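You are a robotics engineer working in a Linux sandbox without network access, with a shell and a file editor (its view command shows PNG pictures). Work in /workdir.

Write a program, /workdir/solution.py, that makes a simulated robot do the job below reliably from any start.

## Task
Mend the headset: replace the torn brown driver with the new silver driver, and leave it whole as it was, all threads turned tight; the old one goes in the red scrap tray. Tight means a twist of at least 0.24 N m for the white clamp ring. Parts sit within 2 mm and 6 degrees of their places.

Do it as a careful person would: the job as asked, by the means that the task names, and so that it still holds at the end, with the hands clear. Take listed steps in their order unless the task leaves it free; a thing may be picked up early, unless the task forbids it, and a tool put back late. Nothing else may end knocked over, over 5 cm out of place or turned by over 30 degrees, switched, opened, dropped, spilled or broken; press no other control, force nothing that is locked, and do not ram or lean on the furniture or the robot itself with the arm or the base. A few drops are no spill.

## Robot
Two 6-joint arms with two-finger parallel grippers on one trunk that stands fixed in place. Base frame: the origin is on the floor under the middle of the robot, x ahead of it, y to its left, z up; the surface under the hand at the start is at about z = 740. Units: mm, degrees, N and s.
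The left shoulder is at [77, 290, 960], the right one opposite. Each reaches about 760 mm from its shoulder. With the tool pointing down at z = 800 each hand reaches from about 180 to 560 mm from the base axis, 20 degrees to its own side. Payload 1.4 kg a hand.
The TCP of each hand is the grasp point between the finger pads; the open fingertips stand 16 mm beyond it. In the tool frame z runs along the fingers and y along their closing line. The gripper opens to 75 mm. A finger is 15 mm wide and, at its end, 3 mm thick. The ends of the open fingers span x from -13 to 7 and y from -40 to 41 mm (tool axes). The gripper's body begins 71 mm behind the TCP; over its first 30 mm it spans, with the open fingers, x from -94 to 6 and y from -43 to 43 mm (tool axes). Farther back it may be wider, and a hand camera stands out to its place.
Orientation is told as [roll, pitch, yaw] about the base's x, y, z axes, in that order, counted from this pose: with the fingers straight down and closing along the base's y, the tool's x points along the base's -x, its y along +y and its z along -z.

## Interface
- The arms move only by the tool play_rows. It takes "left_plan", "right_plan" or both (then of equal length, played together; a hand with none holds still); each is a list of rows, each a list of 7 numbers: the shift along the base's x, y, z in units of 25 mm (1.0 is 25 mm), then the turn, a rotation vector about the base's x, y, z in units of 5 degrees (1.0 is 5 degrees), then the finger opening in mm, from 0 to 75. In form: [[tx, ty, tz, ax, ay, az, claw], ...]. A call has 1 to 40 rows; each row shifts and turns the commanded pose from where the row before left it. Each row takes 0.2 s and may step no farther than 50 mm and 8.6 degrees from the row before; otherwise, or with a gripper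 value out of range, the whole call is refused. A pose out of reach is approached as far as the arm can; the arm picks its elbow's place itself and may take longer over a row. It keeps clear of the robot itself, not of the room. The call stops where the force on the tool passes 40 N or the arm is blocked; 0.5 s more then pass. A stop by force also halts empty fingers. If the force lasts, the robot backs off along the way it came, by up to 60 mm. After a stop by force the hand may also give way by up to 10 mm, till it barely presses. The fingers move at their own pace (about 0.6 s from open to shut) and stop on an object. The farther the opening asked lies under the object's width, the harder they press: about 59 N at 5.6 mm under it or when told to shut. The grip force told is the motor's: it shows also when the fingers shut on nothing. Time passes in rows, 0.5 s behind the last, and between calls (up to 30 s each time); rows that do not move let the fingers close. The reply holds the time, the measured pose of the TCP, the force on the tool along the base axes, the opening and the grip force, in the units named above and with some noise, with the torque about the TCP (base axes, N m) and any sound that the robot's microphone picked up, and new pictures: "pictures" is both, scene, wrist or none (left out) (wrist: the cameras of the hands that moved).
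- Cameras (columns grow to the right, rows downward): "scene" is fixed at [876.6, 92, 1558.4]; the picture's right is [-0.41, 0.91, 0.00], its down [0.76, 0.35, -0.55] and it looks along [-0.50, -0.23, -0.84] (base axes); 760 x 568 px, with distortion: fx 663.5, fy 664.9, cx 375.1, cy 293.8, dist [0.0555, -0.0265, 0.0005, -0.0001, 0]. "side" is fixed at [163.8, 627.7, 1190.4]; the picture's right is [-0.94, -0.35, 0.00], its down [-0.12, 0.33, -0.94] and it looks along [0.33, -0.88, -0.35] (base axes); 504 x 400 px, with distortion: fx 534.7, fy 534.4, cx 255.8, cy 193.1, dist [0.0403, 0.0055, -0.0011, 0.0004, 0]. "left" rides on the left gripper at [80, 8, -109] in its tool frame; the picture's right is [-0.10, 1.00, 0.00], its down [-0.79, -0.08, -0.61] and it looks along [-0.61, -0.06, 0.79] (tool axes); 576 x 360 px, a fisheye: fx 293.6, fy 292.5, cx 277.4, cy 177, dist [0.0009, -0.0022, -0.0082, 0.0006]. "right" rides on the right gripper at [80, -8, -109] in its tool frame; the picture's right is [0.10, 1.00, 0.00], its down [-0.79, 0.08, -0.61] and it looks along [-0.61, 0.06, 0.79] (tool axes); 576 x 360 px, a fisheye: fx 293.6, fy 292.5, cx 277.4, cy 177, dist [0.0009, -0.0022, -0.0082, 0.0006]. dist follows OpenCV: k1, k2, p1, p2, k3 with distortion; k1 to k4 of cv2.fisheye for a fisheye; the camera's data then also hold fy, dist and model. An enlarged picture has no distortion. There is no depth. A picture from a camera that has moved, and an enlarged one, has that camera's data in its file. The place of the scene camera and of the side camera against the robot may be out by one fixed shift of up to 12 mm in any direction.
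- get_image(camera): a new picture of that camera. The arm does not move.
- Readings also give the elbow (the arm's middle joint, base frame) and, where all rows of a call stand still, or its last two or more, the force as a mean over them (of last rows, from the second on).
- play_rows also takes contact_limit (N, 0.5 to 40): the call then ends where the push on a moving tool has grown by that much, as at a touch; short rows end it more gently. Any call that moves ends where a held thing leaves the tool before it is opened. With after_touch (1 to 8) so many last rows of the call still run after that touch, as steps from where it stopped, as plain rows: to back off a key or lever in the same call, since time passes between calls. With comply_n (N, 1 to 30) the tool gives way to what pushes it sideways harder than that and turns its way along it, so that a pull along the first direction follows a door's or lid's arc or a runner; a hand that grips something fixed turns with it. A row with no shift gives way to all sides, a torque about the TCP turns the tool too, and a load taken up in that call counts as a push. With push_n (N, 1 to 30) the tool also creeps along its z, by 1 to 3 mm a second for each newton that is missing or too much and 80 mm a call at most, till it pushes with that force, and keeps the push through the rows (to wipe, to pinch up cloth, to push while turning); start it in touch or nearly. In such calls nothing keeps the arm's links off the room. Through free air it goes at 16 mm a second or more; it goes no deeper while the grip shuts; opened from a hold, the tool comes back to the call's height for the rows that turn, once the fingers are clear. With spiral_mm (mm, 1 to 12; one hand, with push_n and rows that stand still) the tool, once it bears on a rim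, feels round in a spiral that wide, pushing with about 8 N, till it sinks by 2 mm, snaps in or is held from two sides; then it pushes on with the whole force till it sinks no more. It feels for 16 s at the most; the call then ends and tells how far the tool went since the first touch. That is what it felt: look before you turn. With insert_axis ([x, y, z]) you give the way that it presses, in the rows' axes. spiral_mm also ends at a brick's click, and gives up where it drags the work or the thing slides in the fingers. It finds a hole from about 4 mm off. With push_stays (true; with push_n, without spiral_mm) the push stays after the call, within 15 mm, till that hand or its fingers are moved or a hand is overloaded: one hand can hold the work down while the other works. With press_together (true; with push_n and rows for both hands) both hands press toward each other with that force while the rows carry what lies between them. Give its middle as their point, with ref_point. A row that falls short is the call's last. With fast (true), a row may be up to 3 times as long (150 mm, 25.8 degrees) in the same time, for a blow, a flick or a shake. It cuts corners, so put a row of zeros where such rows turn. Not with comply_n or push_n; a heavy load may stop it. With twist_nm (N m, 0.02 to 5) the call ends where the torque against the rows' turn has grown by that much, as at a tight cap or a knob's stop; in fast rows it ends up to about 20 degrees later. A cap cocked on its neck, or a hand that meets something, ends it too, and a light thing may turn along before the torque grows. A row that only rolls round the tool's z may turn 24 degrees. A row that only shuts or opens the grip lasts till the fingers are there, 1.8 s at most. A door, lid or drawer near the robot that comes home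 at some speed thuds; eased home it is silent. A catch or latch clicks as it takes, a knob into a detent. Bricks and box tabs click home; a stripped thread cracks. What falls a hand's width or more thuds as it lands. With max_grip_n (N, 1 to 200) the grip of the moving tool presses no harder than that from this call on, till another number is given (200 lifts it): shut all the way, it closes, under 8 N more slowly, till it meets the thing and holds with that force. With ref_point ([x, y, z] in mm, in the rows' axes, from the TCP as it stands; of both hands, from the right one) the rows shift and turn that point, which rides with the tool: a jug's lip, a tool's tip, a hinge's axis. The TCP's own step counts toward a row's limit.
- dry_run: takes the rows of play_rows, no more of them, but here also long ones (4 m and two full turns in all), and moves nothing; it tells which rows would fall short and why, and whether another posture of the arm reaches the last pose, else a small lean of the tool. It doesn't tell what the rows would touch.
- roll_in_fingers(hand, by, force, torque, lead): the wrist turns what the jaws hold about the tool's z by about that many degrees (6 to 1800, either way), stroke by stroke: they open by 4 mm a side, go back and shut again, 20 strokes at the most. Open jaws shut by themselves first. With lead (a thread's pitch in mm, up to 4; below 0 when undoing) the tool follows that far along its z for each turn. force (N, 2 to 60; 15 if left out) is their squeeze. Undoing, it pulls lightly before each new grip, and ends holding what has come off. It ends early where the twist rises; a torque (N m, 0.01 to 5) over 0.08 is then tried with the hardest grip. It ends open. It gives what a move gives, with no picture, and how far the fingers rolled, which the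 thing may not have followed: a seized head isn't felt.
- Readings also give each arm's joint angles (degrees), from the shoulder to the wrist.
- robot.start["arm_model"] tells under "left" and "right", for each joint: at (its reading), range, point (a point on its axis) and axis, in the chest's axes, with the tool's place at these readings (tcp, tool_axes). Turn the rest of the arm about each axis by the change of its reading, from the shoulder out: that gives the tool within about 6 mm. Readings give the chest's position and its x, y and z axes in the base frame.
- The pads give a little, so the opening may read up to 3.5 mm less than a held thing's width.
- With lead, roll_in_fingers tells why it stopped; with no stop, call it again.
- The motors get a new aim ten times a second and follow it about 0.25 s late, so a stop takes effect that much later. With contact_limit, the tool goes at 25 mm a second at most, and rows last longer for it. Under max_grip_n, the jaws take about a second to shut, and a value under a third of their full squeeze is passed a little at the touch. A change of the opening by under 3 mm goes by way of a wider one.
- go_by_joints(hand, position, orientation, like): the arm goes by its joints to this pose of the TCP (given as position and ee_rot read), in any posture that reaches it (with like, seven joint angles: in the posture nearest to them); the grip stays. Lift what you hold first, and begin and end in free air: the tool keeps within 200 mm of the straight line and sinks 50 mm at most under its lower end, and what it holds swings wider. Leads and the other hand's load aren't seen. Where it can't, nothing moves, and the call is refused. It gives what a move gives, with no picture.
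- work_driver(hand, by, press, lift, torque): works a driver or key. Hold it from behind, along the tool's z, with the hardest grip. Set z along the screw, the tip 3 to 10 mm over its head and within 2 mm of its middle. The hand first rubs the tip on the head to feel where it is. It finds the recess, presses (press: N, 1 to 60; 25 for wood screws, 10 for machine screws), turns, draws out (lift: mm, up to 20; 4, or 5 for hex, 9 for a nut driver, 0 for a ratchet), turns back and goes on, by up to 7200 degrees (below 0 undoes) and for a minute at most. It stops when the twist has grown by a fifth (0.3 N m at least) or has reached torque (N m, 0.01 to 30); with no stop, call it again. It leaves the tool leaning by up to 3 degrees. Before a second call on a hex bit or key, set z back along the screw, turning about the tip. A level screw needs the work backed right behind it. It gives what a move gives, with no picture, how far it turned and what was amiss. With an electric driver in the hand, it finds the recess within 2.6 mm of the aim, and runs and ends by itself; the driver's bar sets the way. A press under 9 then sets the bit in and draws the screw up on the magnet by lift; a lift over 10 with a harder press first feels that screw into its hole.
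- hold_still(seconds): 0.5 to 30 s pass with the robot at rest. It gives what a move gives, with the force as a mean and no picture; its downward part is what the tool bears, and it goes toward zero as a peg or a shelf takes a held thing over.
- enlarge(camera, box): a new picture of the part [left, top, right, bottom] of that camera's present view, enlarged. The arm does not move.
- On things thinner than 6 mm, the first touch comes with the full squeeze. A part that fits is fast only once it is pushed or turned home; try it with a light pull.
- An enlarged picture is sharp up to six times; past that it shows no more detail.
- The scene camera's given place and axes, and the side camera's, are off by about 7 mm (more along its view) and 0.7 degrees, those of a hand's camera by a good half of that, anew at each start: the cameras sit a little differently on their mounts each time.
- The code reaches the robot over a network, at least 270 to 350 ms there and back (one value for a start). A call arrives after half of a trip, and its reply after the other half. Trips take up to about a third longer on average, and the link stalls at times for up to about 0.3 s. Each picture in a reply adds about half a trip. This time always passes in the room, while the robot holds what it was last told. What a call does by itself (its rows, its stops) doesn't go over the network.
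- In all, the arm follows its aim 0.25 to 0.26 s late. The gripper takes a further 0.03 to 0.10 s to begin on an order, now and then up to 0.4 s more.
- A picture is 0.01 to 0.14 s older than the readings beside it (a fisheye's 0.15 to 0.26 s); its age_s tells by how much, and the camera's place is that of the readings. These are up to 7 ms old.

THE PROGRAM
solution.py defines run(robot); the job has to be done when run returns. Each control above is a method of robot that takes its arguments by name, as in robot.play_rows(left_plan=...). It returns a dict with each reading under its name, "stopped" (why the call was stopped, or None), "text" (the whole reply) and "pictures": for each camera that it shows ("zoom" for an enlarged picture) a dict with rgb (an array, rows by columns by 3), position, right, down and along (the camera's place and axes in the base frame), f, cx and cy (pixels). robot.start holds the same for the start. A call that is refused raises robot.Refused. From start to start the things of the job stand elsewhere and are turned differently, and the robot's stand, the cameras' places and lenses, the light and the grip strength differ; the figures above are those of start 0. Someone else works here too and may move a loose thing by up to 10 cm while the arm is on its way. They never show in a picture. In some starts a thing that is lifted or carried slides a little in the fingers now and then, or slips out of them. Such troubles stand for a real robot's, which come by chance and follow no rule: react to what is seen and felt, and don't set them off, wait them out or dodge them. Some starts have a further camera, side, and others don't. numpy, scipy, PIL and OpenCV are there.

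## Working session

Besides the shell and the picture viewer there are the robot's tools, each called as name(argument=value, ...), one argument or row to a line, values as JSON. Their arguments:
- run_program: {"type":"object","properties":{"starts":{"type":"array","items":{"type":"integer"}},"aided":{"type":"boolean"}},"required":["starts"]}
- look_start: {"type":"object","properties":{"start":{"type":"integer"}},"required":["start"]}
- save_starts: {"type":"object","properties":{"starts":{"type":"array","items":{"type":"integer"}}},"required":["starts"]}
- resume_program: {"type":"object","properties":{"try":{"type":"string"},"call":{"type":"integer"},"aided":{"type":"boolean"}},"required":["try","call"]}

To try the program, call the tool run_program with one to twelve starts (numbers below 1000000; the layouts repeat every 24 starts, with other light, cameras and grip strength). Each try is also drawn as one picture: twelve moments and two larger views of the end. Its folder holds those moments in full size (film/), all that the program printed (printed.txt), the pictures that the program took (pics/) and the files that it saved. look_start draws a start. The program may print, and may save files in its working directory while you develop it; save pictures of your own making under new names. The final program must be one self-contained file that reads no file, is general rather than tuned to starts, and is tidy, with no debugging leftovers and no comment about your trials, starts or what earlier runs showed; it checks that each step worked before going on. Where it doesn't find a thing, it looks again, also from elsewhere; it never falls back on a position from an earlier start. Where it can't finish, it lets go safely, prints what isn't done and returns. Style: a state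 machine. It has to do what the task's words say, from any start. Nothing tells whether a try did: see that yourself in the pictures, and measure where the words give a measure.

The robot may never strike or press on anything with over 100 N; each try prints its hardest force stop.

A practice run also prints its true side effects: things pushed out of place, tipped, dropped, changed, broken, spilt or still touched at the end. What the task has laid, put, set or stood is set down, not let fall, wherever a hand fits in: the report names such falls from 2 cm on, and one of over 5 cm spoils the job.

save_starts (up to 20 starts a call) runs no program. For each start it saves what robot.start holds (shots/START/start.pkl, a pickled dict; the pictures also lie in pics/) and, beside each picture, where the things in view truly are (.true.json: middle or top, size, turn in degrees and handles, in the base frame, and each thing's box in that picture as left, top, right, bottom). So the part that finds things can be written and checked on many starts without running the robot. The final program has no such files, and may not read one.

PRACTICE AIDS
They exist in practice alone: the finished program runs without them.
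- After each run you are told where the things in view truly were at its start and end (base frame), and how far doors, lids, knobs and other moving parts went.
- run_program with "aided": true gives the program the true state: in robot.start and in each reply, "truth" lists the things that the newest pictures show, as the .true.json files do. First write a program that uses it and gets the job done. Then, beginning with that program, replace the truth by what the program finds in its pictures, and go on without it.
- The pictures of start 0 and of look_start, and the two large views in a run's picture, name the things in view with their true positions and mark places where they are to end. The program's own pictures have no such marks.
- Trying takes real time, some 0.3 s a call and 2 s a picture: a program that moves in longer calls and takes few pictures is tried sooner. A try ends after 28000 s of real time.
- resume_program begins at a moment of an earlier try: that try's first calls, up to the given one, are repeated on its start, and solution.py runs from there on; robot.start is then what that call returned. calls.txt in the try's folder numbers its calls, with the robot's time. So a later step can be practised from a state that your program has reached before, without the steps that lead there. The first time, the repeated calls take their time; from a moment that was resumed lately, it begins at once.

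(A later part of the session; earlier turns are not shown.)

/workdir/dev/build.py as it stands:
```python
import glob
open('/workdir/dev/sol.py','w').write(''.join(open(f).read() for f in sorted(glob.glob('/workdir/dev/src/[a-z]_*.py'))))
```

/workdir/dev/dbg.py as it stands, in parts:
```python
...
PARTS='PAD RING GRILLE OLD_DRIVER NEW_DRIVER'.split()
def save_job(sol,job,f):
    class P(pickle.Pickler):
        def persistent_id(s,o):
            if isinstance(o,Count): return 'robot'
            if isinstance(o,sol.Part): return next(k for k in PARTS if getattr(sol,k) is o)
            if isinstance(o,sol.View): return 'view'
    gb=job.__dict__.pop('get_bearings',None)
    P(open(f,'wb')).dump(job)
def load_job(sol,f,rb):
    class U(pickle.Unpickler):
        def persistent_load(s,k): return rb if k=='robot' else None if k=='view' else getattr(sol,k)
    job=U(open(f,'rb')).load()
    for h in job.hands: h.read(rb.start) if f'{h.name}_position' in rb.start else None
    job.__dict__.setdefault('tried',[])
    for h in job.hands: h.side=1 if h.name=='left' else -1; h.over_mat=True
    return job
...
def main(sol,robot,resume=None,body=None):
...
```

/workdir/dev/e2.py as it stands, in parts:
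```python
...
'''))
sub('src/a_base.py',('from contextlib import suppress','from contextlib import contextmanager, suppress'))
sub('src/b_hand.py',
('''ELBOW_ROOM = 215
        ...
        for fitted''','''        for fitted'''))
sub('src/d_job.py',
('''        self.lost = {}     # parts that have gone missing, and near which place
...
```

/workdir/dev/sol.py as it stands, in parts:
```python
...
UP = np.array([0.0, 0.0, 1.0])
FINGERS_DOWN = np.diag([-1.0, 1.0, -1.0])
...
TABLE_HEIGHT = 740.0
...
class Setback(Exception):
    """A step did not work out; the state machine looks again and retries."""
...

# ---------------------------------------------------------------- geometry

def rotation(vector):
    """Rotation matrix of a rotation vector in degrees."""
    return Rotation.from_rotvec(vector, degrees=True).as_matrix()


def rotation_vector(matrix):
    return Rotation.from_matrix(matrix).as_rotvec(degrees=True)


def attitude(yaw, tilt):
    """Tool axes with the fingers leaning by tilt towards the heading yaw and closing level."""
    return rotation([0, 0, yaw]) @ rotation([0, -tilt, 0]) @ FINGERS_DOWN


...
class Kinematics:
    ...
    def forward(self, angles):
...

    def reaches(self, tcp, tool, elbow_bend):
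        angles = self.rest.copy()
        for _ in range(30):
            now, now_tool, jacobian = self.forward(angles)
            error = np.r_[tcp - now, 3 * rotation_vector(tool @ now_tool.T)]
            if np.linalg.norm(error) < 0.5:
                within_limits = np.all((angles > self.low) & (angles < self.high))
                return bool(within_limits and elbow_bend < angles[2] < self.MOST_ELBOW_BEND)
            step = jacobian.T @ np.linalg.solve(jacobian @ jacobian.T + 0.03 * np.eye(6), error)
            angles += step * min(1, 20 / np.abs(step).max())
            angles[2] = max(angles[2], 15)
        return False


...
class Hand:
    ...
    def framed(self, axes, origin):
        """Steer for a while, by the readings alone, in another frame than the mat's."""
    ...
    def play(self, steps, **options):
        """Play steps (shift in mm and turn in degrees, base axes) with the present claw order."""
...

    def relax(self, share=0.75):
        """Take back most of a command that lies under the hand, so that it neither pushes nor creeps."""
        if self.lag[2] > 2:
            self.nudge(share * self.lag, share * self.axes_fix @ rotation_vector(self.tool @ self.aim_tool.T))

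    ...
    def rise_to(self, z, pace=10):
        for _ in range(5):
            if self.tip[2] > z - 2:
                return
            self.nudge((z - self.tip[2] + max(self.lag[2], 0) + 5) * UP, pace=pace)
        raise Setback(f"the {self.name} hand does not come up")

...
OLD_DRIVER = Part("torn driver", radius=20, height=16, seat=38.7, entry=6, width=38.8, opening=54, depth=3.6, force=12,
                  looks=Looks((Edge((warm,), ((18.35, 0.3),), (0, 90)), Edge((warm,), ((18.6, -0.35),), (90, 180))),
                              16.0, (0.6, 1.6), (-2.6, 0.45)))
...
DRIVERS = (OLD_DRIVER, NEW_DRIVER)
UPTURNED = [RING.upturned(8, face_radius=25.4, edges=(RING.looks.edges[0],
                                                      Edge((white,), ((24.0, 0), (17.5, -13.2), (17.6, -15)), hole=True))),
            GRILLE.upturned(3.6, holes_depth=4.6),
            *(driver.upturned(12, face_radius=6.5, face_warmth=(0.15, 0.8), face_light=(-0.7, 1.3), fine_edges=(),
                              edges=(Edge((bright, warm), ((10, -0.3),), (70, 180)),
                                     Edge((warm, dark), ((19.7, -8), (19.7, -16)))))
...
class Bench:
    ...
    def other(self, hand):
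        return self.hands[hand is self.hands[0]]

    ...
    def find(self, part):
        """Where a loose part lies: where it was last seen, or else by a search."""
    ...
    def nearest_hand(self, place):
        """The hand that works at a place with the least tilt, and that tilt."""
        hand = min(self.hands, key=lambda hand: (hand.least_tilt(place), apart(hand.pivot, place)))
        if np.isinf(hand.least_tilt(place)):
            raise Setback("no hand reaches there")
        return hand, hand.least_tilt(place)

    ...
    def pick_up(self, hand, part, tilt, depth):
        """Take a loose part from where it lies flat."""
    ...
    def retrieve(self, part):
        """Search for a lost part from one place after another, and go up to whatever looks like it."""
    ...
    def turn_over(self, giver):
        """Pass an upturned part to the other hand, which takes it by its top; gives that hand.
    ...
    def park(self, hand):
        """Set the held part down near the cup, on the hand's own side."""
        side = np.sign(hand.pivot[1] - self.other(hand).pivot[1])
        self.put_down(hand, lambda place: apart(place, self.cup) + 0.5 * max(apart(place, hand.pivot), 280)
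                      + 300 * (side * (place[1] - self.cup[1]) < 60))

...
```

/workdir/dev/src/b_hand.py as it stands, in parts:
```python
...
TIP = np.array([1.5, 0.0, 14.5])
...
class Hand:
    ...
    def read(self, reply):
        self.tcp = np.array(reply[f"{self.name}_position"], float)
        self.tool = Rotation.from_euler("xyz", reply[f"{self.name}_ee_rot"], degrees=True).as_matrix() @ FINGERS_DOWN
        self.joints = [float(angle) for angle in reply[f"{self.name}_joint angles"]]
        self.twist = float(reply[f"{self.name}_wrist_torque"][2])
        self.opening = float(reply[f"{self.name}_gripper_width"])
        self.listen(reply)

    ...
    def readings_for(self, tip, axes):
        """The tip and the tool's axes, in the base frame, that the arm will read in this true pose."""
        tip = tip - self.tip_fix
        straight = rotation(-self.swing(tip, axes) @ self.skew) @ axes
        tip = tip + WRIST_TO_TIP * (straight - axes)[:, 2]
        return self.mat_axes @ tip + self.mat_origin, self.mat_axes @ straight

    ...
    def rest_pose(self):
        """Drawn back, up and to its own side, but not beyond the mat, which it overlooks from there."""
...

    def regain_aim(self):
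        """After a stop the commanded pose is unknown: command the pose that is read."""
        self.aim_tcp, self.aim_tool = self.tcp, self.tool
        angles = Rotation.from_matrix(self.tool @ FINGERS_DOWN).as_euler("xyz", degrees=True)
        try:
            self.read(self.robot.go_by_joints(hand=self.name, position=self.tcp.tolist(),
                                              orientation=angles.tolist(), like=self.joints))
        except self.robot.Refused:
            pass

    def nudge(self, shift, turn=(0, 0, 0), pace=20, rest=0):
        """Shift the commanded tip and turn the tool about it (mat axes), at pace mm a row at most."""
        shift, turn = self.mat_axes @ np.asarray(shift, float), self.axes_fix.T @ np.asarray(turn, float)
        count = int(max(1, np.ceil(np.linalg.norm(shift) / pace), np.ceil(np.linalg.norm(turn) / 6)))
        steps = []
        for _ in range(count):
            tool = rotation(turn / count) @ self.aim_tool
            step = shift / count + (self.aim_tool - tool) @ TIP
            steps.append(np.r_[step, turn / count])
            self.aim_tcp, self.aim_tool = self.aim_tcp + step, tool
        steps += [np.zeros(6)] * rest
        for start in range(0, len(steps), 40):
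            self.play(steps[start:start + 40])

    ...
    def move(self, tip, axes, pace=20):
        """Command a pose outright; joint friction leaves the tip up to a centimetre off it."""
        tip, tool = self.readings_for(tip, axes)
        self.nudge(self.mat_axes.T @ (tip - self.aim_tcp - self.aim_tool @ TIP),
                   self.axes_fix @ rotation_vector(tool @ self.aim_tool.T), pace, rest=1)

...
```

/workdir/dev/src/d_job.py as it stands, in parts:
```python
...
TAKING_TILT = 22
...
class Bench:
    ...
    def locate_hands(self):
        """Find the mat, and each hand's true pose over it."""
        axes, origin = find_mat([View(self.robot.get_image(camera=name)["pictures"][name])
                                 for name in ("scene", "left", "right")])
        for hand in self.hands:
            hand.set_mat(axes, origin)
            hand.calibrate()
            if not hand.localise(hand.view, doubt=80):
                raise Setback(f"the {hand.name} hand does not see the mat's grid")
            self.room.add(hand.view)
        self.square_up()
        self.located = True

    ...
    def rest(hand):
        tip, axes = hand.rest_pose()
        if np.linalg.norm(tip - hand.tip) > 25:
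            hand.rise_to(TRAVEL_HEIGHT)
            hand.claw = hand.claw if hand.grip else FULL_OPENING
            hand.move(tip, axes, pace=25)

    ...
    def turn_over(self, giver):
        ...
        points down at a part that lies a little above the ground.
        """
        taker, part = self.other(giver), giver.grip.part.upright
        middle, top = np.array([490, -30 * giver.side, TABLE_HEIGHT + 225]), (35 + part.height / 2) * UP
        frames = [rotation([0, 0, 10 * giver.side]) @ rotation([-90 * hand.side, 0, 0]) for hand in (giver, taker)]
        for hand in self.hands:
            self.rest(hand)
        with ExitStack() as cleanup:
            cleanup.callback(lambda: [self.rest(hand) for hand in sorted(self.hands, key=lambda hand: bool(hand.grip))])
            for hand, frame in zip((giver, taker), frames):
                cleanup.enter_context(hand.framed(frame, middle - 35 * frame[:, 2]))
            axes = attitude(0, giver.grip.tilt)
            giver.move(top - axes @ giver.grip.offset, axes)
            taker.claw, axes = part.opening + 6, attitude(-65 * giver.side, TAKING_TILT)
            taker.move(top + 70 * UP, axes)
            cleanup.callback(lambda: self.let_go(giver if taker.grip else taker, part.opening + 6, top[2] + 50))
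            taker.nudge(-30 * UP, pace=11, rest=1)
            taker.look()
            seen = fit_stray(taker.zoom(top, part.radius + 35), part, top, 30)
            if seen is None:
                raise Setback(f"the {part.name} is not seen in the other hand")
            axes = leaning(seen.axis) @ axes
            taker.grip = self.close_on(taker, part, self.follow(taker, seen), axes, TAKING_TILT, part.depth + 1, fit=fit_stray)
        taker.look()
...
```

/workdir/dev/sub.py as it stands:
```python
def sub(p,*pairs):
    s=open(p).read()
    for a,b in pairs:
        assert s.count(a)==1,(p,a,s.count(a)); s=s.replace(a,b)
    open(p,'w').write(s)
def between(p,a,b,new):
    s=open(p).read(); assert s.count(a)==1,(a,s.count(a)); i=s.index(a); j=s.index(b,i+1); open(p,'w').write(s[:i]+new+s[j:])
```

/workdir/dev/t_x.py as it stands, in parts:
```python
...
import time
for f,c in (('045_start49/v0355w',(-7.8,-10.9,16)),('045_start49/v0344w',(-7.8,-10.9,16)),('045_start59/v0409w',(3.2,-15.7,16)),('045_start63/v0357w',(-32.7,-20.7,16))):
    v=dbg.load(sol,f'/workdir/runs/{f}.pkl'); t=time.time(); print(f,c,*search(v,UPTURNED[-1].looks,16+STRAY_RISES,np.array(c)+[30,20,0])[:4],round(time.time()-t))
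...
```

View /workdir/dev/m.png

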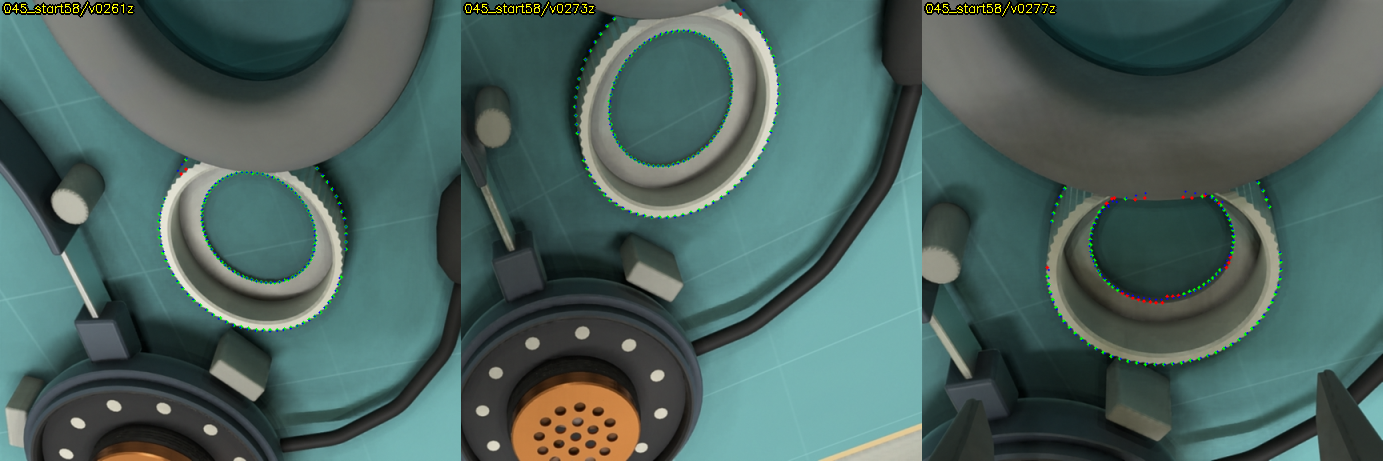

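```bash
cd /workdir; cat > solution.py <<'E'
import sys; sys.path.insert(0,'/workdir/dev')
import sol,dbg,numpy as np,traceback
from sol import *
def body(job):
    job.worker.grip=None; job.worker.claw=54; job.worker.rise_to(90); job.lost[OLD_DRIVER]=job.worker.tip
    for twin in UPTURNED[::-1][:1]+UPTURNED[:2]:
      try:
        part=twin.upright; print('TEST',part.name)
        top=job.find(part); hand,tilt=job.nearest_hand(top)
        job.pick_up(hand,part,tilt,part.depth)
        if part in DRIVERS: twin=replace(twin,looks=replace(twin.looks,edges=(twin.looks.edges[0],replace(twin.looks.edges[1],arc=(80,180)))))
        hand.grip.part=replace(part,upright=twin)
        job.park(job.turn_over(hand))
        print('  flipped; retrieve',job.robot.n); dbg.save_job(sol,job,f'job_{job.robot.n:04d}_recover.pk')
        job.retrieve(part)
        print('  ok')
      except Setback as e:
        print('  SETBACK',e); return
def run(robot): dbg.main(sol,robot,resume=('045_start49',339),body=body)
E
cd dev; python3 - <<'E'
from sub import *
sub('dbg.py',("return next(k for k in PARTS if getattr(sol,k) is o)","return next((k for k in PARTS if getattr(sol,k) is o),None) or 'U%d'%[u.upright for u in sol.UPTURNED].index(o.upright)"),
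("None if k=='view' else getattr(sol,k)","None if k=='view' else sol.UPTURNED[int(k[1])] if k[0]=='U' else getattr(sol,k)"))
E
```

```text
(no output)
```

resume_program(
  try="045_start49",
  call=339,
  aided=true,
)

```text
start 49: the program ran to its end; ended at 794 s after 134 calls; force stops 0; side effects: hs driver is still touched; picture: runs/049_start49/film.png
truly, at the start (base frame, mm): new silver driver middle [484.0, -186.0, 760.0], turned 64.0 degrees; copper grille middle [497.0, 95.0, 789.0], turned -90.0 degrees; white clamp ring middle [497.0, 95.0, 787.0], turned -90.0 degrees; grey ear pad middle [497.0, 95.0, 793.0], turned -90.0 degrees; torn brown driver middle [497.0, 95.0, 783.0], turned -90.0 degrees; scrap top [395.0, -215.0, 756.0], turned -90.0 degrees; red scrap tray middle [395.0, -215.0, 763.0], turned -90.0 degrees; teal work board middle [435.0, 65.0, 756.0], turned -90.0 degrees; one-ear headset middle [437.0, 98.0, 768.0], turned -90.0 degrees
truly, at the end (base frame, mm): new silver driver middle [281.0, 377.0, 972.0], turned -101.0 degrees; copper grille middle [494.0, 269.0, 755.0], turned -68.0 degrees; white clamp ring middle [381.0, 285.0, 760.0], turned 3.0 degrees; grey ear pad middle [357.0, 182.0, 767.0], turned -84.0 degrees; torn brown driver middle [440.0, 70.0, 764.0], turned -77.0 degrees; scrap top [395.0, -215.0, 756.0], turned -90.0 degrees; red scrap tray middle [395.0, -215.0, 763.0], turned -90.0 degrees; one-ear headset middle [438.0, 96.0, 768.0], turned -90.0 degrees; teal work board middle [435.0, 65.0, 756.0], turned -90.0 degrees
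TEST new driver
  flipped; retrieve 426
  SETBACK the right arm was stopped: out of reach
```

```bash
cd /workdir/dev; cat ../runs/049_start49/log.txt | sed -n '16,200p' | sed -E 's/(TEXT).*(left_joint angles[^|]*).*(right_position[^|]*\|[^|]*).*(right_joint angles[^|]*)\|[^|]*\|([^|]*).*/\1 \2 \3 \4 \5/' | cut -c1-420
```

```text
    [378] look l side tip=[ 1.5  6.1 84.6] rpy=[ -0.1 -22.2  65.5] jump=[0. 0. 0.] n=[] w=59.9
      fit* 3s upturned new driver: guess=[ 0.  0. 43.] top=[-2.8 -6.8 37. ] at_h=[ -5.3 -11.3  43. ] lean=1.3 q=1.00
      fit* 1s upturned new driver: guess=[-2.8 -6.8 37. ] top=[-2.6 -7.2 37.5] at_h=[-2.4 -6.8 37. ] lean=1.1 q=0.99
    [389] descend () {'above': 22} ok=True steps=6 tip-goal=[ 0.2 -2.  22. ]
    [390] look l side tip=[-1.8 -7.9 46.6] rpy=[  0.4 -19.6  63.8] jump=[0. 0. 0.] n=[] w=59.9
      fit* 2s upturned new driver: guess=[-2.6 -7.2 37.5] top=[-2.3 -8.2 37.9] at_h=[-2.  -7.8 37.5] lean=1.0 q=0.98
    [392] descend () {'above': 16.5} ok=True steps=1 tip-goal=[ 0.   0.5 17.7]
    [399] descend () {'stall': 3} ok=True steps=7 tip-goal=[ 0.3 -0.1 -0.5]
    [401] shut 12 w=39.0 moved=[ 0.1  0.1 -0.1] lag=[0.5 3.4 1.7]
    [402] look l side tip=[-1.3 -6.6 24.4] rpy=[  0.4 -19.7  64. ] jump=[0. 0. 0.] n=[] w=39.0
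      fit* 2s upturned new driver: guess=[-2.3 -8.2 37.9] top=[-0.1 -5.4 36. ] at_h=[-1.7 -8.1 37.9] lean=1.7 q=0.72
    [409] look l  tip=[-152.3  309.8  214.9] rpy=[ -0.5 -12.2 -10.3] jump=[-1.4 -2.7 -0.1] n=[360, 360] w=39.0
      fit upturned new driver: guess=[-152.1  309.6  228.5] top=[-149.3  309.1  226.3] at_h=[-152.   309.8  228.5] lean=6.1@-5 q=0.82
    [413] look l  tip=[ 17.3 269.4  30.4] rpy=[ -0.9 -22.4   5.6] jump=[1.7 0.8 1.7] n=[159] w=39.0
    [417] descend () {'above': 9} ok=True steps=3 tip-goal=[-0.4 -0.6 10. ]
    [418] look l  tip=[ 14.1 267.9  14.1] rpy=[ -0.1 -22.1   5.1] jump=[0.4 0.1 0.1] n=[138] w=39.0
    [423] descend () {'stall': 4} ok=True steps=5 tip-goal=[ 0.6 -0.  -0.2]
  flipped; retrieve 426
    [429] look l  tip=[-156.7  316.8  209.4] rpy=[  0.5 -11.  -10.3] jump=[-2.8  0.2 -1.8] n=[409, 406] w=75.0
      fit* 3s new driver: guess=[  5. 270.  18.] top=[  0.7 269.4  17.1] at_h=[ -0.1 269.7  18. ] lean=1.7 q=0.56
      fit* 3s new driver: guess=[-50.  203.8  20.8] None
      fit* 3s new driver: guess=[-95.2 165.3  37.3] None
      fit* 2s upturned new driver: guess=[ 10.  267.5  18. ] top=[  8.7 266.1  13.9] at_h=[  5.  267.2  18. ] lean=0.2 q=0.99
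      fit* 3s upturned new driver: guess=[-36.2 228.2  23.1] None
      fit* 3s upturned new driver: guess=[-74.3 215.9  45.9] None
      fit* 3s upturned new driver: guess=[10. 35. 18.] None
    [439] look l  tip=[ 13.6 267.2  53.7] rpy=[ -0.3 -12.6   5. ] jump=[1.7 1.3 1.3] n=[202] w=53.8
      fit* 2s new driver: guess=[  8.7 266.1  13.9] None
      fit* 3s upturned new driver: guess=[  8.7 266.1  13.9] top=[ 12.6 267.6  17.7] at_h=[ 15.6 267.7  13.9] lean=0.5 q=0.97
    [445] look l  tip=[ 15.5 266.8  55.6] rpy=[ -0.4 -12.6   5. ] jump=[ 0.1 -0.4  0. ] n=[201] w=53.8
      fit* 2s upturned new driver: guess=[ 12.6 267.6  17.7] top=[ 12.7 267.6  17.6] at_h=[ 12.6 267.6  17.7] lean=0.6 q=0.97
    [450] descend () {'above': np.float64(23.738377593715658)} ok=True steps=4 tip-goal=[ 0.4 -0.4 25.2]
    [451] look l  tip=[ 14.5 266.6  28.3] rpy=[ -0.4 -12.6   5. ] jump=[ 0.1 -0.8  0.1] n=[185] w=53.8
      fit* 2s upturned new driver: guess=[ 12.7 267.6  17.6] top=[ 12.5 267.6  17.5] at_h=[ 12.4 267.6  17.6] lean=0.6 q=0.97
    [453] descend () {'above': np.float64(18.238377593715658)} ok=True steps=1 tip-goal=[ 0.6 -0.8 19.6]
    [459] descend () {'stall': 3} ok=True steps=6 tip-goal=[-0.  -0.4  0.5]
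    [463] shut 12 w=39.1 moved=[ 0.2  0.3 -0.3] lag=[ 1.8 -0.8  1.7]
    [464] look l  tip=[ 15.  267.5   2.6] rpy=[ -0.2 -12.8   5. ] jump=[ 0.   0.3 -0.2] n=[149] w=39.1
      fit* 2s upturned new driver: guess=[ 12.5 267.6  17.5] top=[ 12.4 267.3  17.1] at_h=[ 11.8 267.3  17.5] lean=1.3 q=0.90
    TEXT left_joint angles: [20.1, 41.3, 0.0, 111.6, -62.1, 42.3, 89.6]  right_position: [396.2, -201.7, 976.8] | right_ee_rot: [33.3, 11.1, 0.9]  right_joint angles: [1.1, 34.5, 0.0, 69.3, 87.2, 56.7, 0.3]   right hand out of reach, approached as far as the arm can: row 11 (row 11: joint 4 at its end (1 is at the shoulder); short by 13.0 mm and 6.0 degrees) 
  SETBACK the right arm was stopped: out of reach
```

```bash
cd /workdir/dev; python3 - <<'E'
from sub import *
between('src/b_hand.py','    def regain_aim(self):','    def nudge(self','''    def go_by_joints(self, tcp, tool):
        angles = Rotation.from_matrix(tool @ FINGERS_DOWN).as_euler("xyz", degrees=True)
        self.read(self.robot.go_by_joints(hand=self.name, position=tcp.tolist(), orientation=angles.tolist(), like=self.joints))
        self.aim_tcp, self.aim_tool = tcp, tool

    def regain_aim(self):
        """After a stop the commanded pose is unknown: command the pose that is read."""
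        self.aim_tcp, self.aim_tool = self.tcp, self.tool
        with suppress(self.robot.Refused):
            self.go_by_joints(self.tcp, self.tool)

    def sweep(self, tip, axes):
        """Go to a pose by the joints, for turns so wide that the straight way would pass their limits."""
        tip, tool = self.readings_for(tip, axes)
        self.go_by_joints(tip - tool @ TIP, tool)

''')
sub('src/d_job.py',
('''            cleanup.callback(lambda: [self.rest(hand) for hand in sorted(self.hands, key=lambda hand: bool(hand.grip))])
''','''            cleanup.callback(sweep_back)
'''),
('''        for hand in self.hands:
            self.rest(hand)
        with ExitStack() as cleanup:
''','''
        def sweep_back():
            for hand in sorted(self.hands, key=lambda hand: hand.grip is not None):
                hand.sweep(*hand.rest_pose())

        for hand in self.hands:
            self.rest(hand)
        with ExitStack() as cleanup:
'''),
('giver.move(top - axes @ giver.grip.offset, axes)','giver.sweep(top - axes @ giver.grip.offset, axes)'),
('''            taker.claw, axes = part.opening + 6, attitude(-65 * giver.side, TAKING_TILT)
            taker.move(top + 70 * UP, axes)
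''','''            taker.claw, axes = part.opening + 6, attitude(-65 * giver.side, TAKING_TILT)
            taker.sweep(top + 70 * UP, axes)
'''))
E
python3 build.py
```

```text
(no output)
```

resume_program(
  try="045_start49",
  call=339,
  aided=true,
)

```text
start 49: the program crashed; ended at 548 s after 35 calls; force stops 0; side effects: hs driver is still touched; picture: runs/050_start49/film.png
truly, at the start (base frame, mm): new silver driver middle [484.0, -186.0, 760.0], turned 64.0 degrees; copper grille middle [497.0, 95.0, 789.0], turned -90.0 degrees; white clamp ring middle [497.0, 95.0, 787.0], turned -90.0 degrees; grey ear pad middle [497.0, 95.0, 793.0], turned -90.0 degrees; torn brown driver middle [497.0, 95.0, 783.0], turned -90.0 degrees; scrap top [395.0, -215.0, 756.0], turned -90.0 degrees; red scrap tray middle [395.0, -215.0, 763.0], turned -90.0 degrees; teal work board middle [435.0, 65.0, 756.0], turned -90.0 degrees; one-ear headset middle [437.0, 98.0, 768.0], turned -90.0 degrees
truly, at the end (base frame, mm): new silver driver middle [296.0, -274.0, 962.0], turned 66.0 degrees; copper grille middle [494.0, 269.0, 755.0], turned -68.0 degrees; white clamp ring middle [381.0, 285.0, 760.0], turned 3.0 degrees; grey ear pad middle [357.0, 182.0, 767.0], turned -84.0 degrees; torn brown driver middle [440.0, 70.0, 764.0], turned -77.0 degrees; scrap top [395.0, -215.0, 756.0], turned -90.0 degrees; red scrap tray middle [395.0, -215.0, 763.0], turned -90.0 degrees; one-ear headset middle [438.0, 96.0, 768.0], turned -90.0 degrees; teal work board middle [435.0, 65.0, 756.0], turned -90.0 degrees
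TEST new driver
Traceback (most recent call last):
  File "solution.py", line 19, in run
    def run(robot): dbg.main(sol,robot,resume=('045_start49',339),body=body)
                    ~~~~~~~~^^^^^^^^^^^^^^^^^^^^^^^^^^^^^^^^^^^^^^^^^^^^^^^^
  File "/workdir/dev/dbg.py", line 110, in main
    if body: body(job)
             ~~~~^^^^^
  File "solution.py", line 13, in body
    job.park(job.turn_over(hand))
             ~~~~~~~~~~~~~^^^^^^
  File "/workdir/dev/sol.py", line 1547, in turn_over
    giver.sweep(top - axes @ giver.grip.offset, axes)
    ~~~~~~~~~~~^^^^^^^^^^^^^^^^^^^^^^^^^^^^^^^^^^^^^^
  File "/workdir/dev/sol.py", line 625, in sweep
    self.go_by_joints(tip - tool @ TIP, tool)
    ~~~~~~~~~~~~~~~~~^^^^^^^^^^^^^^^^^^^^^^^^
  File "/workdir/dev/sol.py", line 613, in go_by_joints
    self.read(self.robot.go_by_joints(hand=self.name, position=tcp.tolist(), orientation=angles.tolist(), like=self.joints))
              ~~~~~~~~~~~~~~~~~~~~~~~^^^^^^^^^^^^^^^^^^^^^^^^^^^^^^^^^^^^^^^^^^^^^^^^^^^^^^^^^^^^^^^^^^^^^^^^^^^^^^^^^^^^^^
  File "/workdir/dev/dbg.py", line 9, in g
    s.n+=1; r=f(**a); s.last=r
              ~^^^^^
Refused: it found no way there; nothing moved
```

```bash
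cd /workdir/dev; python3 - <<'E'
from sub import *
between('src/b_hand.py','    def go_by_joints(self, tcp, tool):','    def nudge(self','''    def regain_aim(self):
        """After a stop the commanded pose is unknown: command the pose that is read."""
        self.aim_tcp, self.aim_tool = self.tcp, self.tool
        angles = Rotation.from_matrix(self.tool @ FINGERS_DOWN).as_euler("xyz", degrees=True)
        with suppress(self.robot.Refused):
            self.read(self.robot.go_by_joints(hand=self.name, position=self.tcp.tolist(),
                                              orientation=angles.tolist(), like=self.joints))

''')
sub('src/b_hand.py',('''    def relax(self, share=0.75):''','''    def sweep(self, tip, axes):
        """Go to a pose by turning the joints evenly, where the straight way would pass their limits."""
        tip, tool = self.readings_for(tip, axes)
        ends = [self.kinematics.solve(*pose) for pose in ((self.aim_tcp, self.aim_tool), (tip - tool @ TIP, tool))]
        if any(angles is None for angles in ends):
            raise Setback(f"the {self.name} arm does not reach there")
        steps = []
        for angles in np.linspace(*ends, 39)[1:]:
            tcp, tool, _ = self.kinematics.forward(angles)
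            steps.append(np.r_[tcp - self.aim_tcp, rotation_vector(tool @ self.aim_tool.T)])
            self.aim_tcp, self.aim_tool = tcp, tool
        self.play([*steps, np.zeros(6)])

    def relax(self, share=0.75):'''))
between('src/a_base.py','    def reaches(self, tcp, tool, elbow_bend):','\n\n# ------','''    def solve(self, tcp, tool):
        """The joint angles for a pose, or None if there are none well within the limits."""
        angles = self.rest.copy()
        for _ in range(30):
            now, now_tool, jacobian = self.forward(angles)
            error = np.r_[tcp - now, 3 * rotation_vector(tool @ now_tool.T)]
            if np.linalg.norm(error) < 0.5:
                return angles if np.all((angles > self.low) & (angles < self.high)) else None
            step = jacobian.T @ np.linalg.solve(jacobian @ jacobian.T + 0.03 * np.eye(6), error)
            angles += step * min(1, 20 / np.abs(step).max())
            angles[2], angles[4] = max(angles[2], 15), max(angles[4], 8)
        return None

    def reaches(self, tcp, tool, elbow_bend):
        angles = self.solve(tcp, tool)
        return angles is not None and elbow_bend < angles[2] < self.MOST_ELBOW_BEND
''')
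E
python3 build.py; cat > t_x.py <<'E'
import sol,dbg,glob,numpy as np
from sol import *
class RB: start={}
for run in ('045_start49','045_start50','045_start56','045_start66'):
  job=dbg.load_job(sol,sorted(glob.glob(f'/workdir/runs/{run}/job_*'))[3],RB()); print(run)
  for giver in job.hands:
    taker=job.other(giver); middle, top = np.array([490, -30 * giver.side, TABLE_HEIGHT + 225]), 43*UP
    for hand,yaw,tilt,back in ((giver,0,12,0),(giver,0,30,0),(giver,0,12,50),(taker,-65*giver.side,22,70),(taker,-65*giver.side,22,0)):
        k=hand.kinematics; tip,tool=hand.readings_for(*hand.rest_pose()); a0=k.solve(tip-tool@TIP,tool)
        fr=rotation([0, 0, 10 * giver.side]) @ rotation([-90 * hand.side, 0, 0])
        with hand.framed(fr,middle-35*fr[:,2]):
            tip,tool=hand.readings_for(top+back*UP,attitude(yaw,tilt)); a1=k.solve(tip-tool@TIP,tool)
        if a0 is None or a1 is None: print('  FAIL',hand.name,yaw,tilt,back,a0,a1); continue
        P=[k.forward(a) for a in np.linspace(a0,a1,39)]; T=np.array([p[0]+p[1]@TIP for p in P])
        low=min((p[0]+p[1]@np.array(q))[2] for p in P for q in (TIP,(105,0,-109),(-94,43,-71),(-94,-43,-71)))
        print('  ',hand.name,yaw,tilt,back,a0.round(),a1.round(),'low',round(low),'maxrot',round(max(np.linalg.norm(rotation_vector(p[1]@q[1].T)) for p,q in zip(P,P[1:])),1),'over',round(((T-middle)@fr[:,2]).min()-8-back),'x',T[:,0].max().round())
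E
python3 t_x.py
```

```text
045_start49
   left 0 12 0 [-19. -10. 112.  66.  83. -31.] [ 19.  41. 114. -64.  41.  90.] low 922 maxrot 3.1 over 0 x 549.0
   left 0 30 0 [-19. -10. 112.  66.  83. -31.] [ 24.  35. 127. -71.  64.  90.] low 916 maxrot 3.4 over 0 x 543.0
   left 0 12 50 [-19. -10. 112.  66.  83. -31.] [ 13.  38. 120. -68.  35.  90.] low 922 maxrot 3.2 over 0 x 538.0
   right -65 22 70 [  8. -10. 112.  67.  84. -33.] [ 1. 49. 71. 58. 20. 66.] low 896 maxrot 3.3 over -3 x 504.0
   right -65 22 0 [  8. -10. 112.  67.  84. -33.] [10. 42. 85. 28. 22. 90.] low 896 maxrot 3.5 over 0 x 491.0
   right 0 12 0 [  8. -10. 112.  67.  84. -33.] [ 19.  41. 114. -64.  41.  90.] low 922 maxrot 3.6 over 0 x 516.0
   right 0 30 0 [  8. -10. 112.  67.  84. -33.] [ 24.  35. 127. -71.  64.  90.] low 916 maxrot 3.3 over 0 x 513.0
   right 0 12 50 [  8. -10. 112.  67.  84. -33.] [ 13.  38. 120. -68.  35.  90.] low 922 maxrot 3.8 over 0 x 510.0
   left 65 22 70 [-19. -10. 112.  66.  83. -31.] [ 1. 49. 71. 58. 20. 66.] low 896 maxrot 3.2 over 0 x 504.0
   left 65 22 0 [-19. -10. 112.  66.  83. -31.] [10. 42. 85. 28. 22. 90.] low 896 maxrot 3.3 over 0 x 491.0
045_start50
   left 0 12 0 [ 20.  -7. 110.  68.  86. -28.] [ 19.  41. 114. -65.  41.  90.] low 922 maxrot 3.8 over 0 x 505.0
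   left 0 30 0 [ 20.  -7. 110.  68.  86. -28.] [ 24.  35. 127. -71.  64.  90.] low 908 maxrot 3.6 over 0 x 502.0
   left 0 12 50 [ 20.  -7. 110.  68.  86. -28.] [ 13.  38. 120. -68.  35.  90.] low 922 maxrot 4.0 over -4 x 499.0
   right -65 22 70 [-20.  -6. 108.  70.  83. -25.] [ 1. 49. 71. 58. 20. 66.] low 896 maxrot 2.9 over 0 x 504.0
   right -65 22 0 [-20.  -6. 108.  70.  83. -25.] [10. 42. 85. 28. 22. 90.] low 896 maxrot 3.1 over 0 x 491.0
   right 0 12 0 [-20.  -6. 108.  70.  83. -25.] [ 19.  41. 114. -65.  41.  90.] low 922 maxrot 2.9 over 0 x 553.0
   right 0 30 0 [-20.  -6. 108.  70.  83. -25.] [ 24.  35. 126. -71.  64.  90.] low 910 maxrot 3.3 over 0 x 547.0
   right 0 12 50 [-20.  -6. 108.  70.  83. -25.] [ 13.  38. 120. -68.  35.  90.] low 922 maxrot 3.1 over 0 x 542.0
   left 65 22 70 [ 20.  -7. 110.  68.  86. -28.] [ 1. 49. 71. 58. 20. 66.] low 896 maxrot 3.4 over -21 x 504.0
   left 65 22 0 [ 20.  -7. 110.  68.  86. -28.] [10. 42. 85. 28. 22. 90.] low 896 maxrot 3.7 over -3 x 491.0
045_start56
   left 0 12 0 [-19.  -5. 108.  69.  82. -27.] [ 19.  41. 114. -65.  41.  90.] low 922 maxrot 3.0 over 0 x 552.0
   left 0 30 0 [-19.  -5. 108.  69.  82. -27.] [ 24.  35. 127. -71.  64.  90.] low 907 maxrot 3.3 over 0 x 545.0
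   left 0 12 50 [-19.  -5. 108.  69.  82. -27.] [ 13.  38. 120. -68.  35.  90.] low 922 maxrot 3.1 over 0 x 541.0
   right -65 22 70 [ 24. -13. 114.  64.  85. -26.] [ 1. 49. 71. 58. 20. 66.] low 896 maxrot 3.5 over -31 x 504.0
   right -65 22 0 [ 24. -13. 114.  64.  85. -26.] [10. 42. 85. 28. 22. 90.] low 896 maxrot 3.7 over -9 x 491.0
   right 0 12 0 [ 24. -13. 114.  64.  85. -26.] [ 19.  41. 114. -64.  41.  90.] low 922 maxrot 3.7 over -1 x 498.0
   right 0 30 0 [ 24. -13. 114.  64.  85. -26.] [ 24.  35. 126. -71.  64.  90.] low 922 maxrot 3.5 over 0 x 496.0
   right 0 12 50 [ 24. -13. 114.  64.  85. -26.] [ 13.  38. 120. -68.  35.  90.] low 922 maxrot 3.9 over -8 x 492.0
   left 65 22 70 [-19.  -5. 108.  69.  82. -27.] [ 1. 49. 70. 58. 20. 66.] low 896 maxrot 3.0 over 0 x 504.0
   left 65 22 0 [-19.  -5. 108.  69.  82. -27.] [10. 42. 85. 29. 22. 89.] low 896 maxrot 3.1 over 0 x 491.0
045_start66
   left 0 12 0 [-17.  -9. 111.  68.  86. -29.] [ 19.  41. 114. -64.  41.  90.] low 922 maxrot 3.2 over 0 x 549.0
   left 0 30 0 [-17.  -9. 111.  68.  86. -29.] [ 24.  35. 126. -71.  64.  90.] low 912 maxrot 3.4 over 0 x 543.0
   left 0 12 50 [-17.  -9. 111.  68.  86. -29.] [ 13.  38. 120. -68.  35.  90.] low 922 maxrot 3.4 over 0 x 539.0
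   right -65 22 70 [  9.  -8. 110.  67.  84. -26.] [ 1. 49. 71. 58. 20. 66.] low 896 maxrot 3.2 over -4 x 504.0
   right -65 22 0 [  9.  -8. 110.  67.  84. -26.] [10. 42. 85. 28. 22. 89.] low 896 maxrot 3.4 over 0 x 491.0
   right 0 12 0 [  9.  -8. 110.  67.  84. -26.] [ 19.  41. 114. -64.  41.  90.] low 922 maxrot 3.5 over 0 x 517.0
   right 0 30 0 [  9.  -8. 110.  67.  84. -26.] [ 24.  35. 127. -71.  64.  90.] low 914 maxrot 3.2 over 0 x 513.0
   right 0 12 50 [  9.  -8. 110.  67.  84. -26.] [ 13.  38. 120. -68.  35.  90.] low 922 maxrot 3.7 over 0 x 510.0
   left 65 22 70 [-17.  -9. 111.  68.  86. -29.] [ 1. 49. 71. 58. 20. 66.] low 896 maxrot 3.1 over 0 x 504.0
   left 65 22 0 [-17.  -9. 111.  68.  86. -29.] [10. 42. 85. 28. 22. 90.] low 896 maxrot 3.2 over 0 x 491.0
```

```bash
cd /workdir/dev; sed -i 's/np.linspace(\*ends, 39)/np.linspace(*ends, 30)/' src/b_hand.py; python3 build.py
```

```text
(no output)
```

resume_program(
  try="045_start49",
  call=339,
  aided=true,
)

```text
start 49: the program ran to its end; ended at 1480 s after 423 calls; force stops 0; side effects: hs grille is still touched; picture: runs/051_start49/film.png
truly, at the start (base frame, mm): new silver driver middle [484.0, -186.0, 760.0], turned 64.0 degrees; copper grille middle [497.0, 95.0, 789.0], turned -90.0 degrees; white clamp ring middle [497.0, 95.0, 787.0], turned -90.0 degrees; grey ear pad middle [497.0, 95.0, 793.0], turned -90.0 degrees; torn brown driver middle [497.0, 95.0, 783.0], turned -90.0 degrees; scrap top [395.0, -215.0, 756.0], turned -90.0 degrees; red scrap tray middle [395.0, -215.0, 763.0], turned -90.0 degrees; teal work board middle [435.0, 65.0, 756.0], turned -90.0 degrees; one-ear headset middle [437.0, 98.0, 768.0], turned -90.0 degrees
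truly, at the end (base frame, mm): new silver driver middle [405.0, 29.0, 760.0], turned -148.0 degrees; copper grille middle [283.0, 380.0, 966.0], turned -67.0 degrees; white clamp ring middle [382.0, 285.0, 760.0], turned -108.0 degrees; grey ear pad middle [357.0, 182.0, 767.0], turned -84.0 degrees; torn brown driver middle [440.0, 70.0, 764.0], turned -77.0 degrees; scrap top [395.0, -215.0, 756.0], turned -90.0 degrees; red scrap tray middle [395.0, -215.0, 763.0], turned -90.0 degrees; one-ear headset middle [438.0, 96.0, 768.0], turned -90.0 degrees; teal work board middle [435.0, 65.0, 756.0], turned -90.0 degrees
TEST new driver
  flipped; retrieve 424
  ok
TEST clamp ring
  flipped; retrieve 590
  ok
TEST grille
  SETBACK the upturned grille has moved in the fingers
```

```bash
cd /workdir/dev; grep -E "side|fit|shut|TEST|flipped" ../runs/051_start49/log.txt | sed -n '22,200p' | grep -v None$ | cut -c1-170; tail -3 ../runs/051_start49/log.txt; ls ../runs/051_start49/v07[3-6]*z*
```

```text
      fit* 2s upturned new driver: guess=[  8.2 266.1  13.9] top=[ 11.3 267.7  17.8] at_h=[ 14.4 267.7  13.9] lean=0.6 q=0.98
      fit* 2s upturned new driver: guess=[ 11.3 267.7  17.8] top=[ 11.4 267.6  17.8] at_h=[ 11.4 267.6  17.8] lean=0.5 q=0.98
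      fit* 3s upturned new driver: guess=[ 11.4 267.6  17.8] top=[ 11.3 267.6  17.5] at_h=[ 11.  267.6  17.8] lean=0.6 q=0.97
    [464] shut 12 w=39.0 moved=[-0.1  0.3  0. ] lag=[0.2 1.1 1.8]
      fit* 2s upturned new driver: guess=[ 11.3 267.6  17.5] top=[ 11.2 267.6  17.2] at_h=[ 10.8 267.6  17.5] lean=1.3 q=0.90
    [473] look r side tip=[ 0.1 -5.8 84.4] rpy=[  0.  -22.3 -65.6] jump=[0. 0. 0.] n=[] w=59.5
      fit* 5s new driver: guess=[ 0.  0. 43.] top=[ 3.1  2.8 43. ] at_h=[ 3.1  2.8 43. ] lean=5.7@-7 q=0.90
      fit* 3s new driver: guess=[ 3.1  2.8 43. ] top=[ 3.7  2.  42.6] at_h=[ 3.5  2.3 43. ] lean=5.1@-6 q=0.94
    [484] look r side tip=[ 4.7 -0.1 52.2] rpy=[ -5.2 -18.7 -64.1] jump=[0. 0. 0.] n=[] w=59.5
      fit* 3s new driver: guess=[ 3.7  2.  42.6] top=[ 5.   1.6 43.2] at_h=[ 5.3  1.  42.6] lean=5.1@-20 q=0.97
    [492] shut 12 w=38.5 moved=[-1.7  0.7 -0.5] lag=[-1.1 -5.9  0.5]
    [493] look r side tip=[ 4.1  0.9 38.7] rpy=[ -5.2 -18.4 -64.2] jump=[0. 0. 0.] n=[] w=38.5
      fit* 3s new driver: guess=[ 5.   1.6 43.2] top=[ 5.4 -0.5 42.3] at_h=[ 4.8  0.6 43.2] lean=4.3@-18 q=0.99
      fit new driver: guess=[-138.8 -333.8  217.6] top=[-138.5 -333.9  217.5] at_h=[-138.6 -334.   217.6] lean=9.3@26 q=1.00
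TEST clamp ring
      fit clamp ring: guess=[-51.8 219.6  15. ] top=[-52.3 220.6  14.4] at_h=[-52.8 220.6  15. ] lean=0.2 q=0.88
      fit clamp ring: guess=[-52.8 220.6  15. ] top=[-52.3 220.6  14.5] at_h=[-52.7 220.6  15. ] lean=0.1 q=0.87
      fit clamp ring: guess=[-52.7 220.6  15. ] top=[-52.3 220.5  14.5] at_h=[-52.8 220.6  15. ] lean=0.0 q=0.94
    [538] shut 30 w=52.4 moved=[-0.4  0.2 -0.8] lag=[0.1 0.7 0.6]
      fit clamp ring: guess=[-52.8 220.6  15. ] top=[-52.7 220.5  14.9] at_h=[-52.7 220.5  15. ] lean=0.1 q=0.78
    [546] look r side tip=[ 0.  -7.5 86.4] rpy=[ -0.  -22.5 -65.6] jump=[0. 0. 0.] n=[] w=74.2
      fit* 4s upturned clamp ring: guess=[ 0.   0.  42.5] top=[ 3.5 -4.3 33. ] at_h=[-1.1  3.2 42.5] lean=2.3 q=0.60
      fit* 3s upturned clamp ring: guess=[ 3.5 -4.3 33. ] top=[ 3.7 -4.1 33.6] at_h=[ 4.  -4.5 33. ] lean=2.4 q=0.58
    [557] look r side tip=[ 4.5 -4.8 43.3] rpy=[ -1.9 -19.4 -65.3] jump=[0. 0. 0.] n=[] w=74.2
      fit* 3s upturned clamp ring: guess=[ 3.7 -4.1 33.6] top=[ 3.9 -3.3 35.5] at_h=[ 5.  -5.4 33.6] lean=2.4 q=0.57
    [566] shut 30 w=53.1 moved=[-0.4 -0.3 -0.6] lag=[-1.1 -5.   0.9]
    [567] look r side tip=[ 4.  -6.3 26.3] rpy=[ -1.7 -19.3 -65.6] jump=[0. 0. 0.] n=[] w=53.1
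      fit* 2s upturned clamp ring: guess=[ 3.9 -3.3 35.5] top=[ 3.7 -4.5 35.2] at_h=[ 3.5 -4.2 35.5] lean=2.1 q=0.61
      fit upturned clamp ring: guess=[-137.7 -334.9  223.1] top=[-138.1 -335.2  224.3] at_h=[-137.1 -334.3  223.1] lean=7.2@35 q=0.82
  flipped; retrieve 590
      fit* 2s clamp ring: guess=[ -87.3 -167.2   15.8] top=[ -87.  -166.    15.2] at_h=[ -87.4 -166.3   15.8] lean=19.2@-146 q=0.57
      fit* 3s upturned clamp ring: guess=[ -85. -165.   17.] top=[ -81.8 -162.2   16.7] at_h=[ -82.  -162.4   17. ] lean=2.9 q=1.00
      fit* 2s clamp ring: guess=[ -81.8 -162.2   16.7] top=[ -88.1 -166.5   12.3] at_h=[ -90.4 -168.5   16.7] lean=18.4@-142 q=0.62
      fit* 2s upturned clamp ring: guess=[ -81.8 -162.2   16.7] top=[ -85.3 -164.2   14.5] at_h=[ -86.5 -165.3   16.7] lean=2.7 q=0.99
      fit* 3s upturned clamp ring: guess=[ -85.3 -164.2   14.5] top=[ -85.8 -164.1   14.9] at_h=[ -85.6 -163.8   14.5] lean=2.4 q=1.00
      fit* 2s upturned clamp ring: guess=[ -85.8 -164.1   14.9] top=[ -85.5 -163.8   14.7] at_h=[ -85.6 -164.    14.9] lean=2.3 q=0.93
    [646] shut 30 w=52.9 moved=[-0.3  0.4 -0.3] lag=[1.5 0.1 1.6]
      fit* 2s upturned clamp ring: guess=[ -85.5 -163.8   14.7] top=[ -86.1 -163.2   15. ] at_h=[ -85.9 -162.9   14.7] lean=1.7 q=0.78
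    [655] look l side tip=[-0.6  5.7 86.4] rpy=[ -0.  -22.4  65.7] jump=[0. 0. 0.] n=[] w=71.8
      fit* 3s clamp ring: guess=[ 0.   0.  42.5] top=[-0.9 -3.3 34.8] at_h=[-4.2 -9.2 42.5] lean=3.4 q=0.79
      fit* 3s clamp ring: guess=[-0.9 -3.3 34.8] top=[-0.7 -3.3 35.3] at_h=[-0.5 -3.  34.8] lean=3.2 q=0.81
    [666] look l side tip=[-0.1 -1.8 45. ] rpy=[  1.9 -18.3  65.3] jump=[0. 0. 0.] n=[] w=71.8
      fit* 2s clamp ring: guess=[-0.7 -3.3 35.3] top=[-1.  -4.1 36.1] at_h=[-0.5 -3.2 35.3] lean=3.5 q=0.71
    [678] shut 30 w=52.2 moved=[-0.1  0.3 -0. ] lag=[-1.3  3.4  1.9]
    [679] look l side tip=[-1.5 -1.7 26.9] rpy=[  1.9 -18.   65.5] jump=[0. 0. 0.] n=[] w=52.2
      fit* 2s clamp ring: guess=[-1.  -4.1 36.1] top=[-2.  -3.7 36.8] at_h=[-1.5 -2.9 36.1] lean=3.1 q=0.75
      fit clamp ring: guess=[-149.8  316.3  222.2] top=[-150.1  316.4  222.4] at_h=[-149.9  316.3  222.2] lean=8.0@-3 q=0.82
TEST grille
      fit grille: guess=[ 60.6 204.    5.9] top=[ 60.  204.5   5.7] at_h=[ 59.8 204.5   5.9] lean=0.2 q=1.00
      fit grille: guess=[ 59.8 204.5   5.9] top=[ 60.1 204.5   5.7] at_h=[ 59.9 204.5   5.9] lean=0.2 q=1.00
      fit grille: guess=[ 59.9 204.5   5.9] top=[ 60.  204.4   5.7] at_h=[ 59.8 204.5   5.9] lean=0.3 q=1.00
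    [727] shut 15 w=43.8 moved=[ 0.   0.7 -0.1] lag=[1.5 2.1 4. ]
      fit grille: guess=[ 59.8 204.5   5.9] top=[ 59.9 204.3   5.8] at_h=[ 59.8 204.3   5.9] lean=0.2 q=1.00
    [736] look r side tip=[ 0.7 -7.5 79.9] rpy=[  0.1 -22.1 -65.9] jump=[0. 0. 0.] n=[] w=63.7
      fit* 6s upturned grille: guess=[ 0.  0. 38.] top=[ 1.5 -0.2 29.9] at_h=[-2.1  5.8 38. ] lean=4.9@-13 q=1.00
      fit* 5s upturned grille: guess=[ 1.5 -0.2 29.9] top=[ 1.7 -0.4 30.3] at_h=[ 1.9 -0.7 29.9] lean=4.6@-12 q=1.00
    [747] look r side tip=[ 2.1 -3.  39.2] rpy=[ -4.3 -18.4 -64.1] jump=[0. 0. 0.] n=[] w=63.7
      fit* 5s upturned grille: guess=[ 1.7 -0.4 30.3] top=[ 3.1 -0.3 30.7] at_h=[ 3.3 -0.8 30.3] lean=4.2@-24 q=0.84
    [756] shut 15 w=43.0 moved=[-0.3  0.2 -0.2] lag=[ 0.2 -6.5  0.5]
    [757] look r side tip=[ 3.  -0.9 26.4] rpy=[ -4.2 -18.  -64.2] jump=[0. 0. 0.] n=[] w=43.0
    [757] look r side tip=[ 3.  -0.9 26.4] rpy=[ -4.2 -18.  -64.2] jump=[0. 0. 0.] n=[] w=43.0
      fit* 3s upturned grille: guess=[ 3.1 -0.3 30.7] None
  SETBACK the upturned grille has moved in the fingers
../runs/051_start49/v0737z.pkl
../runs/051_start49/v0738z.pkl
../runs/051_start49/v0748z.pkl
../runs/051_start49/v0758z.pkl
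```

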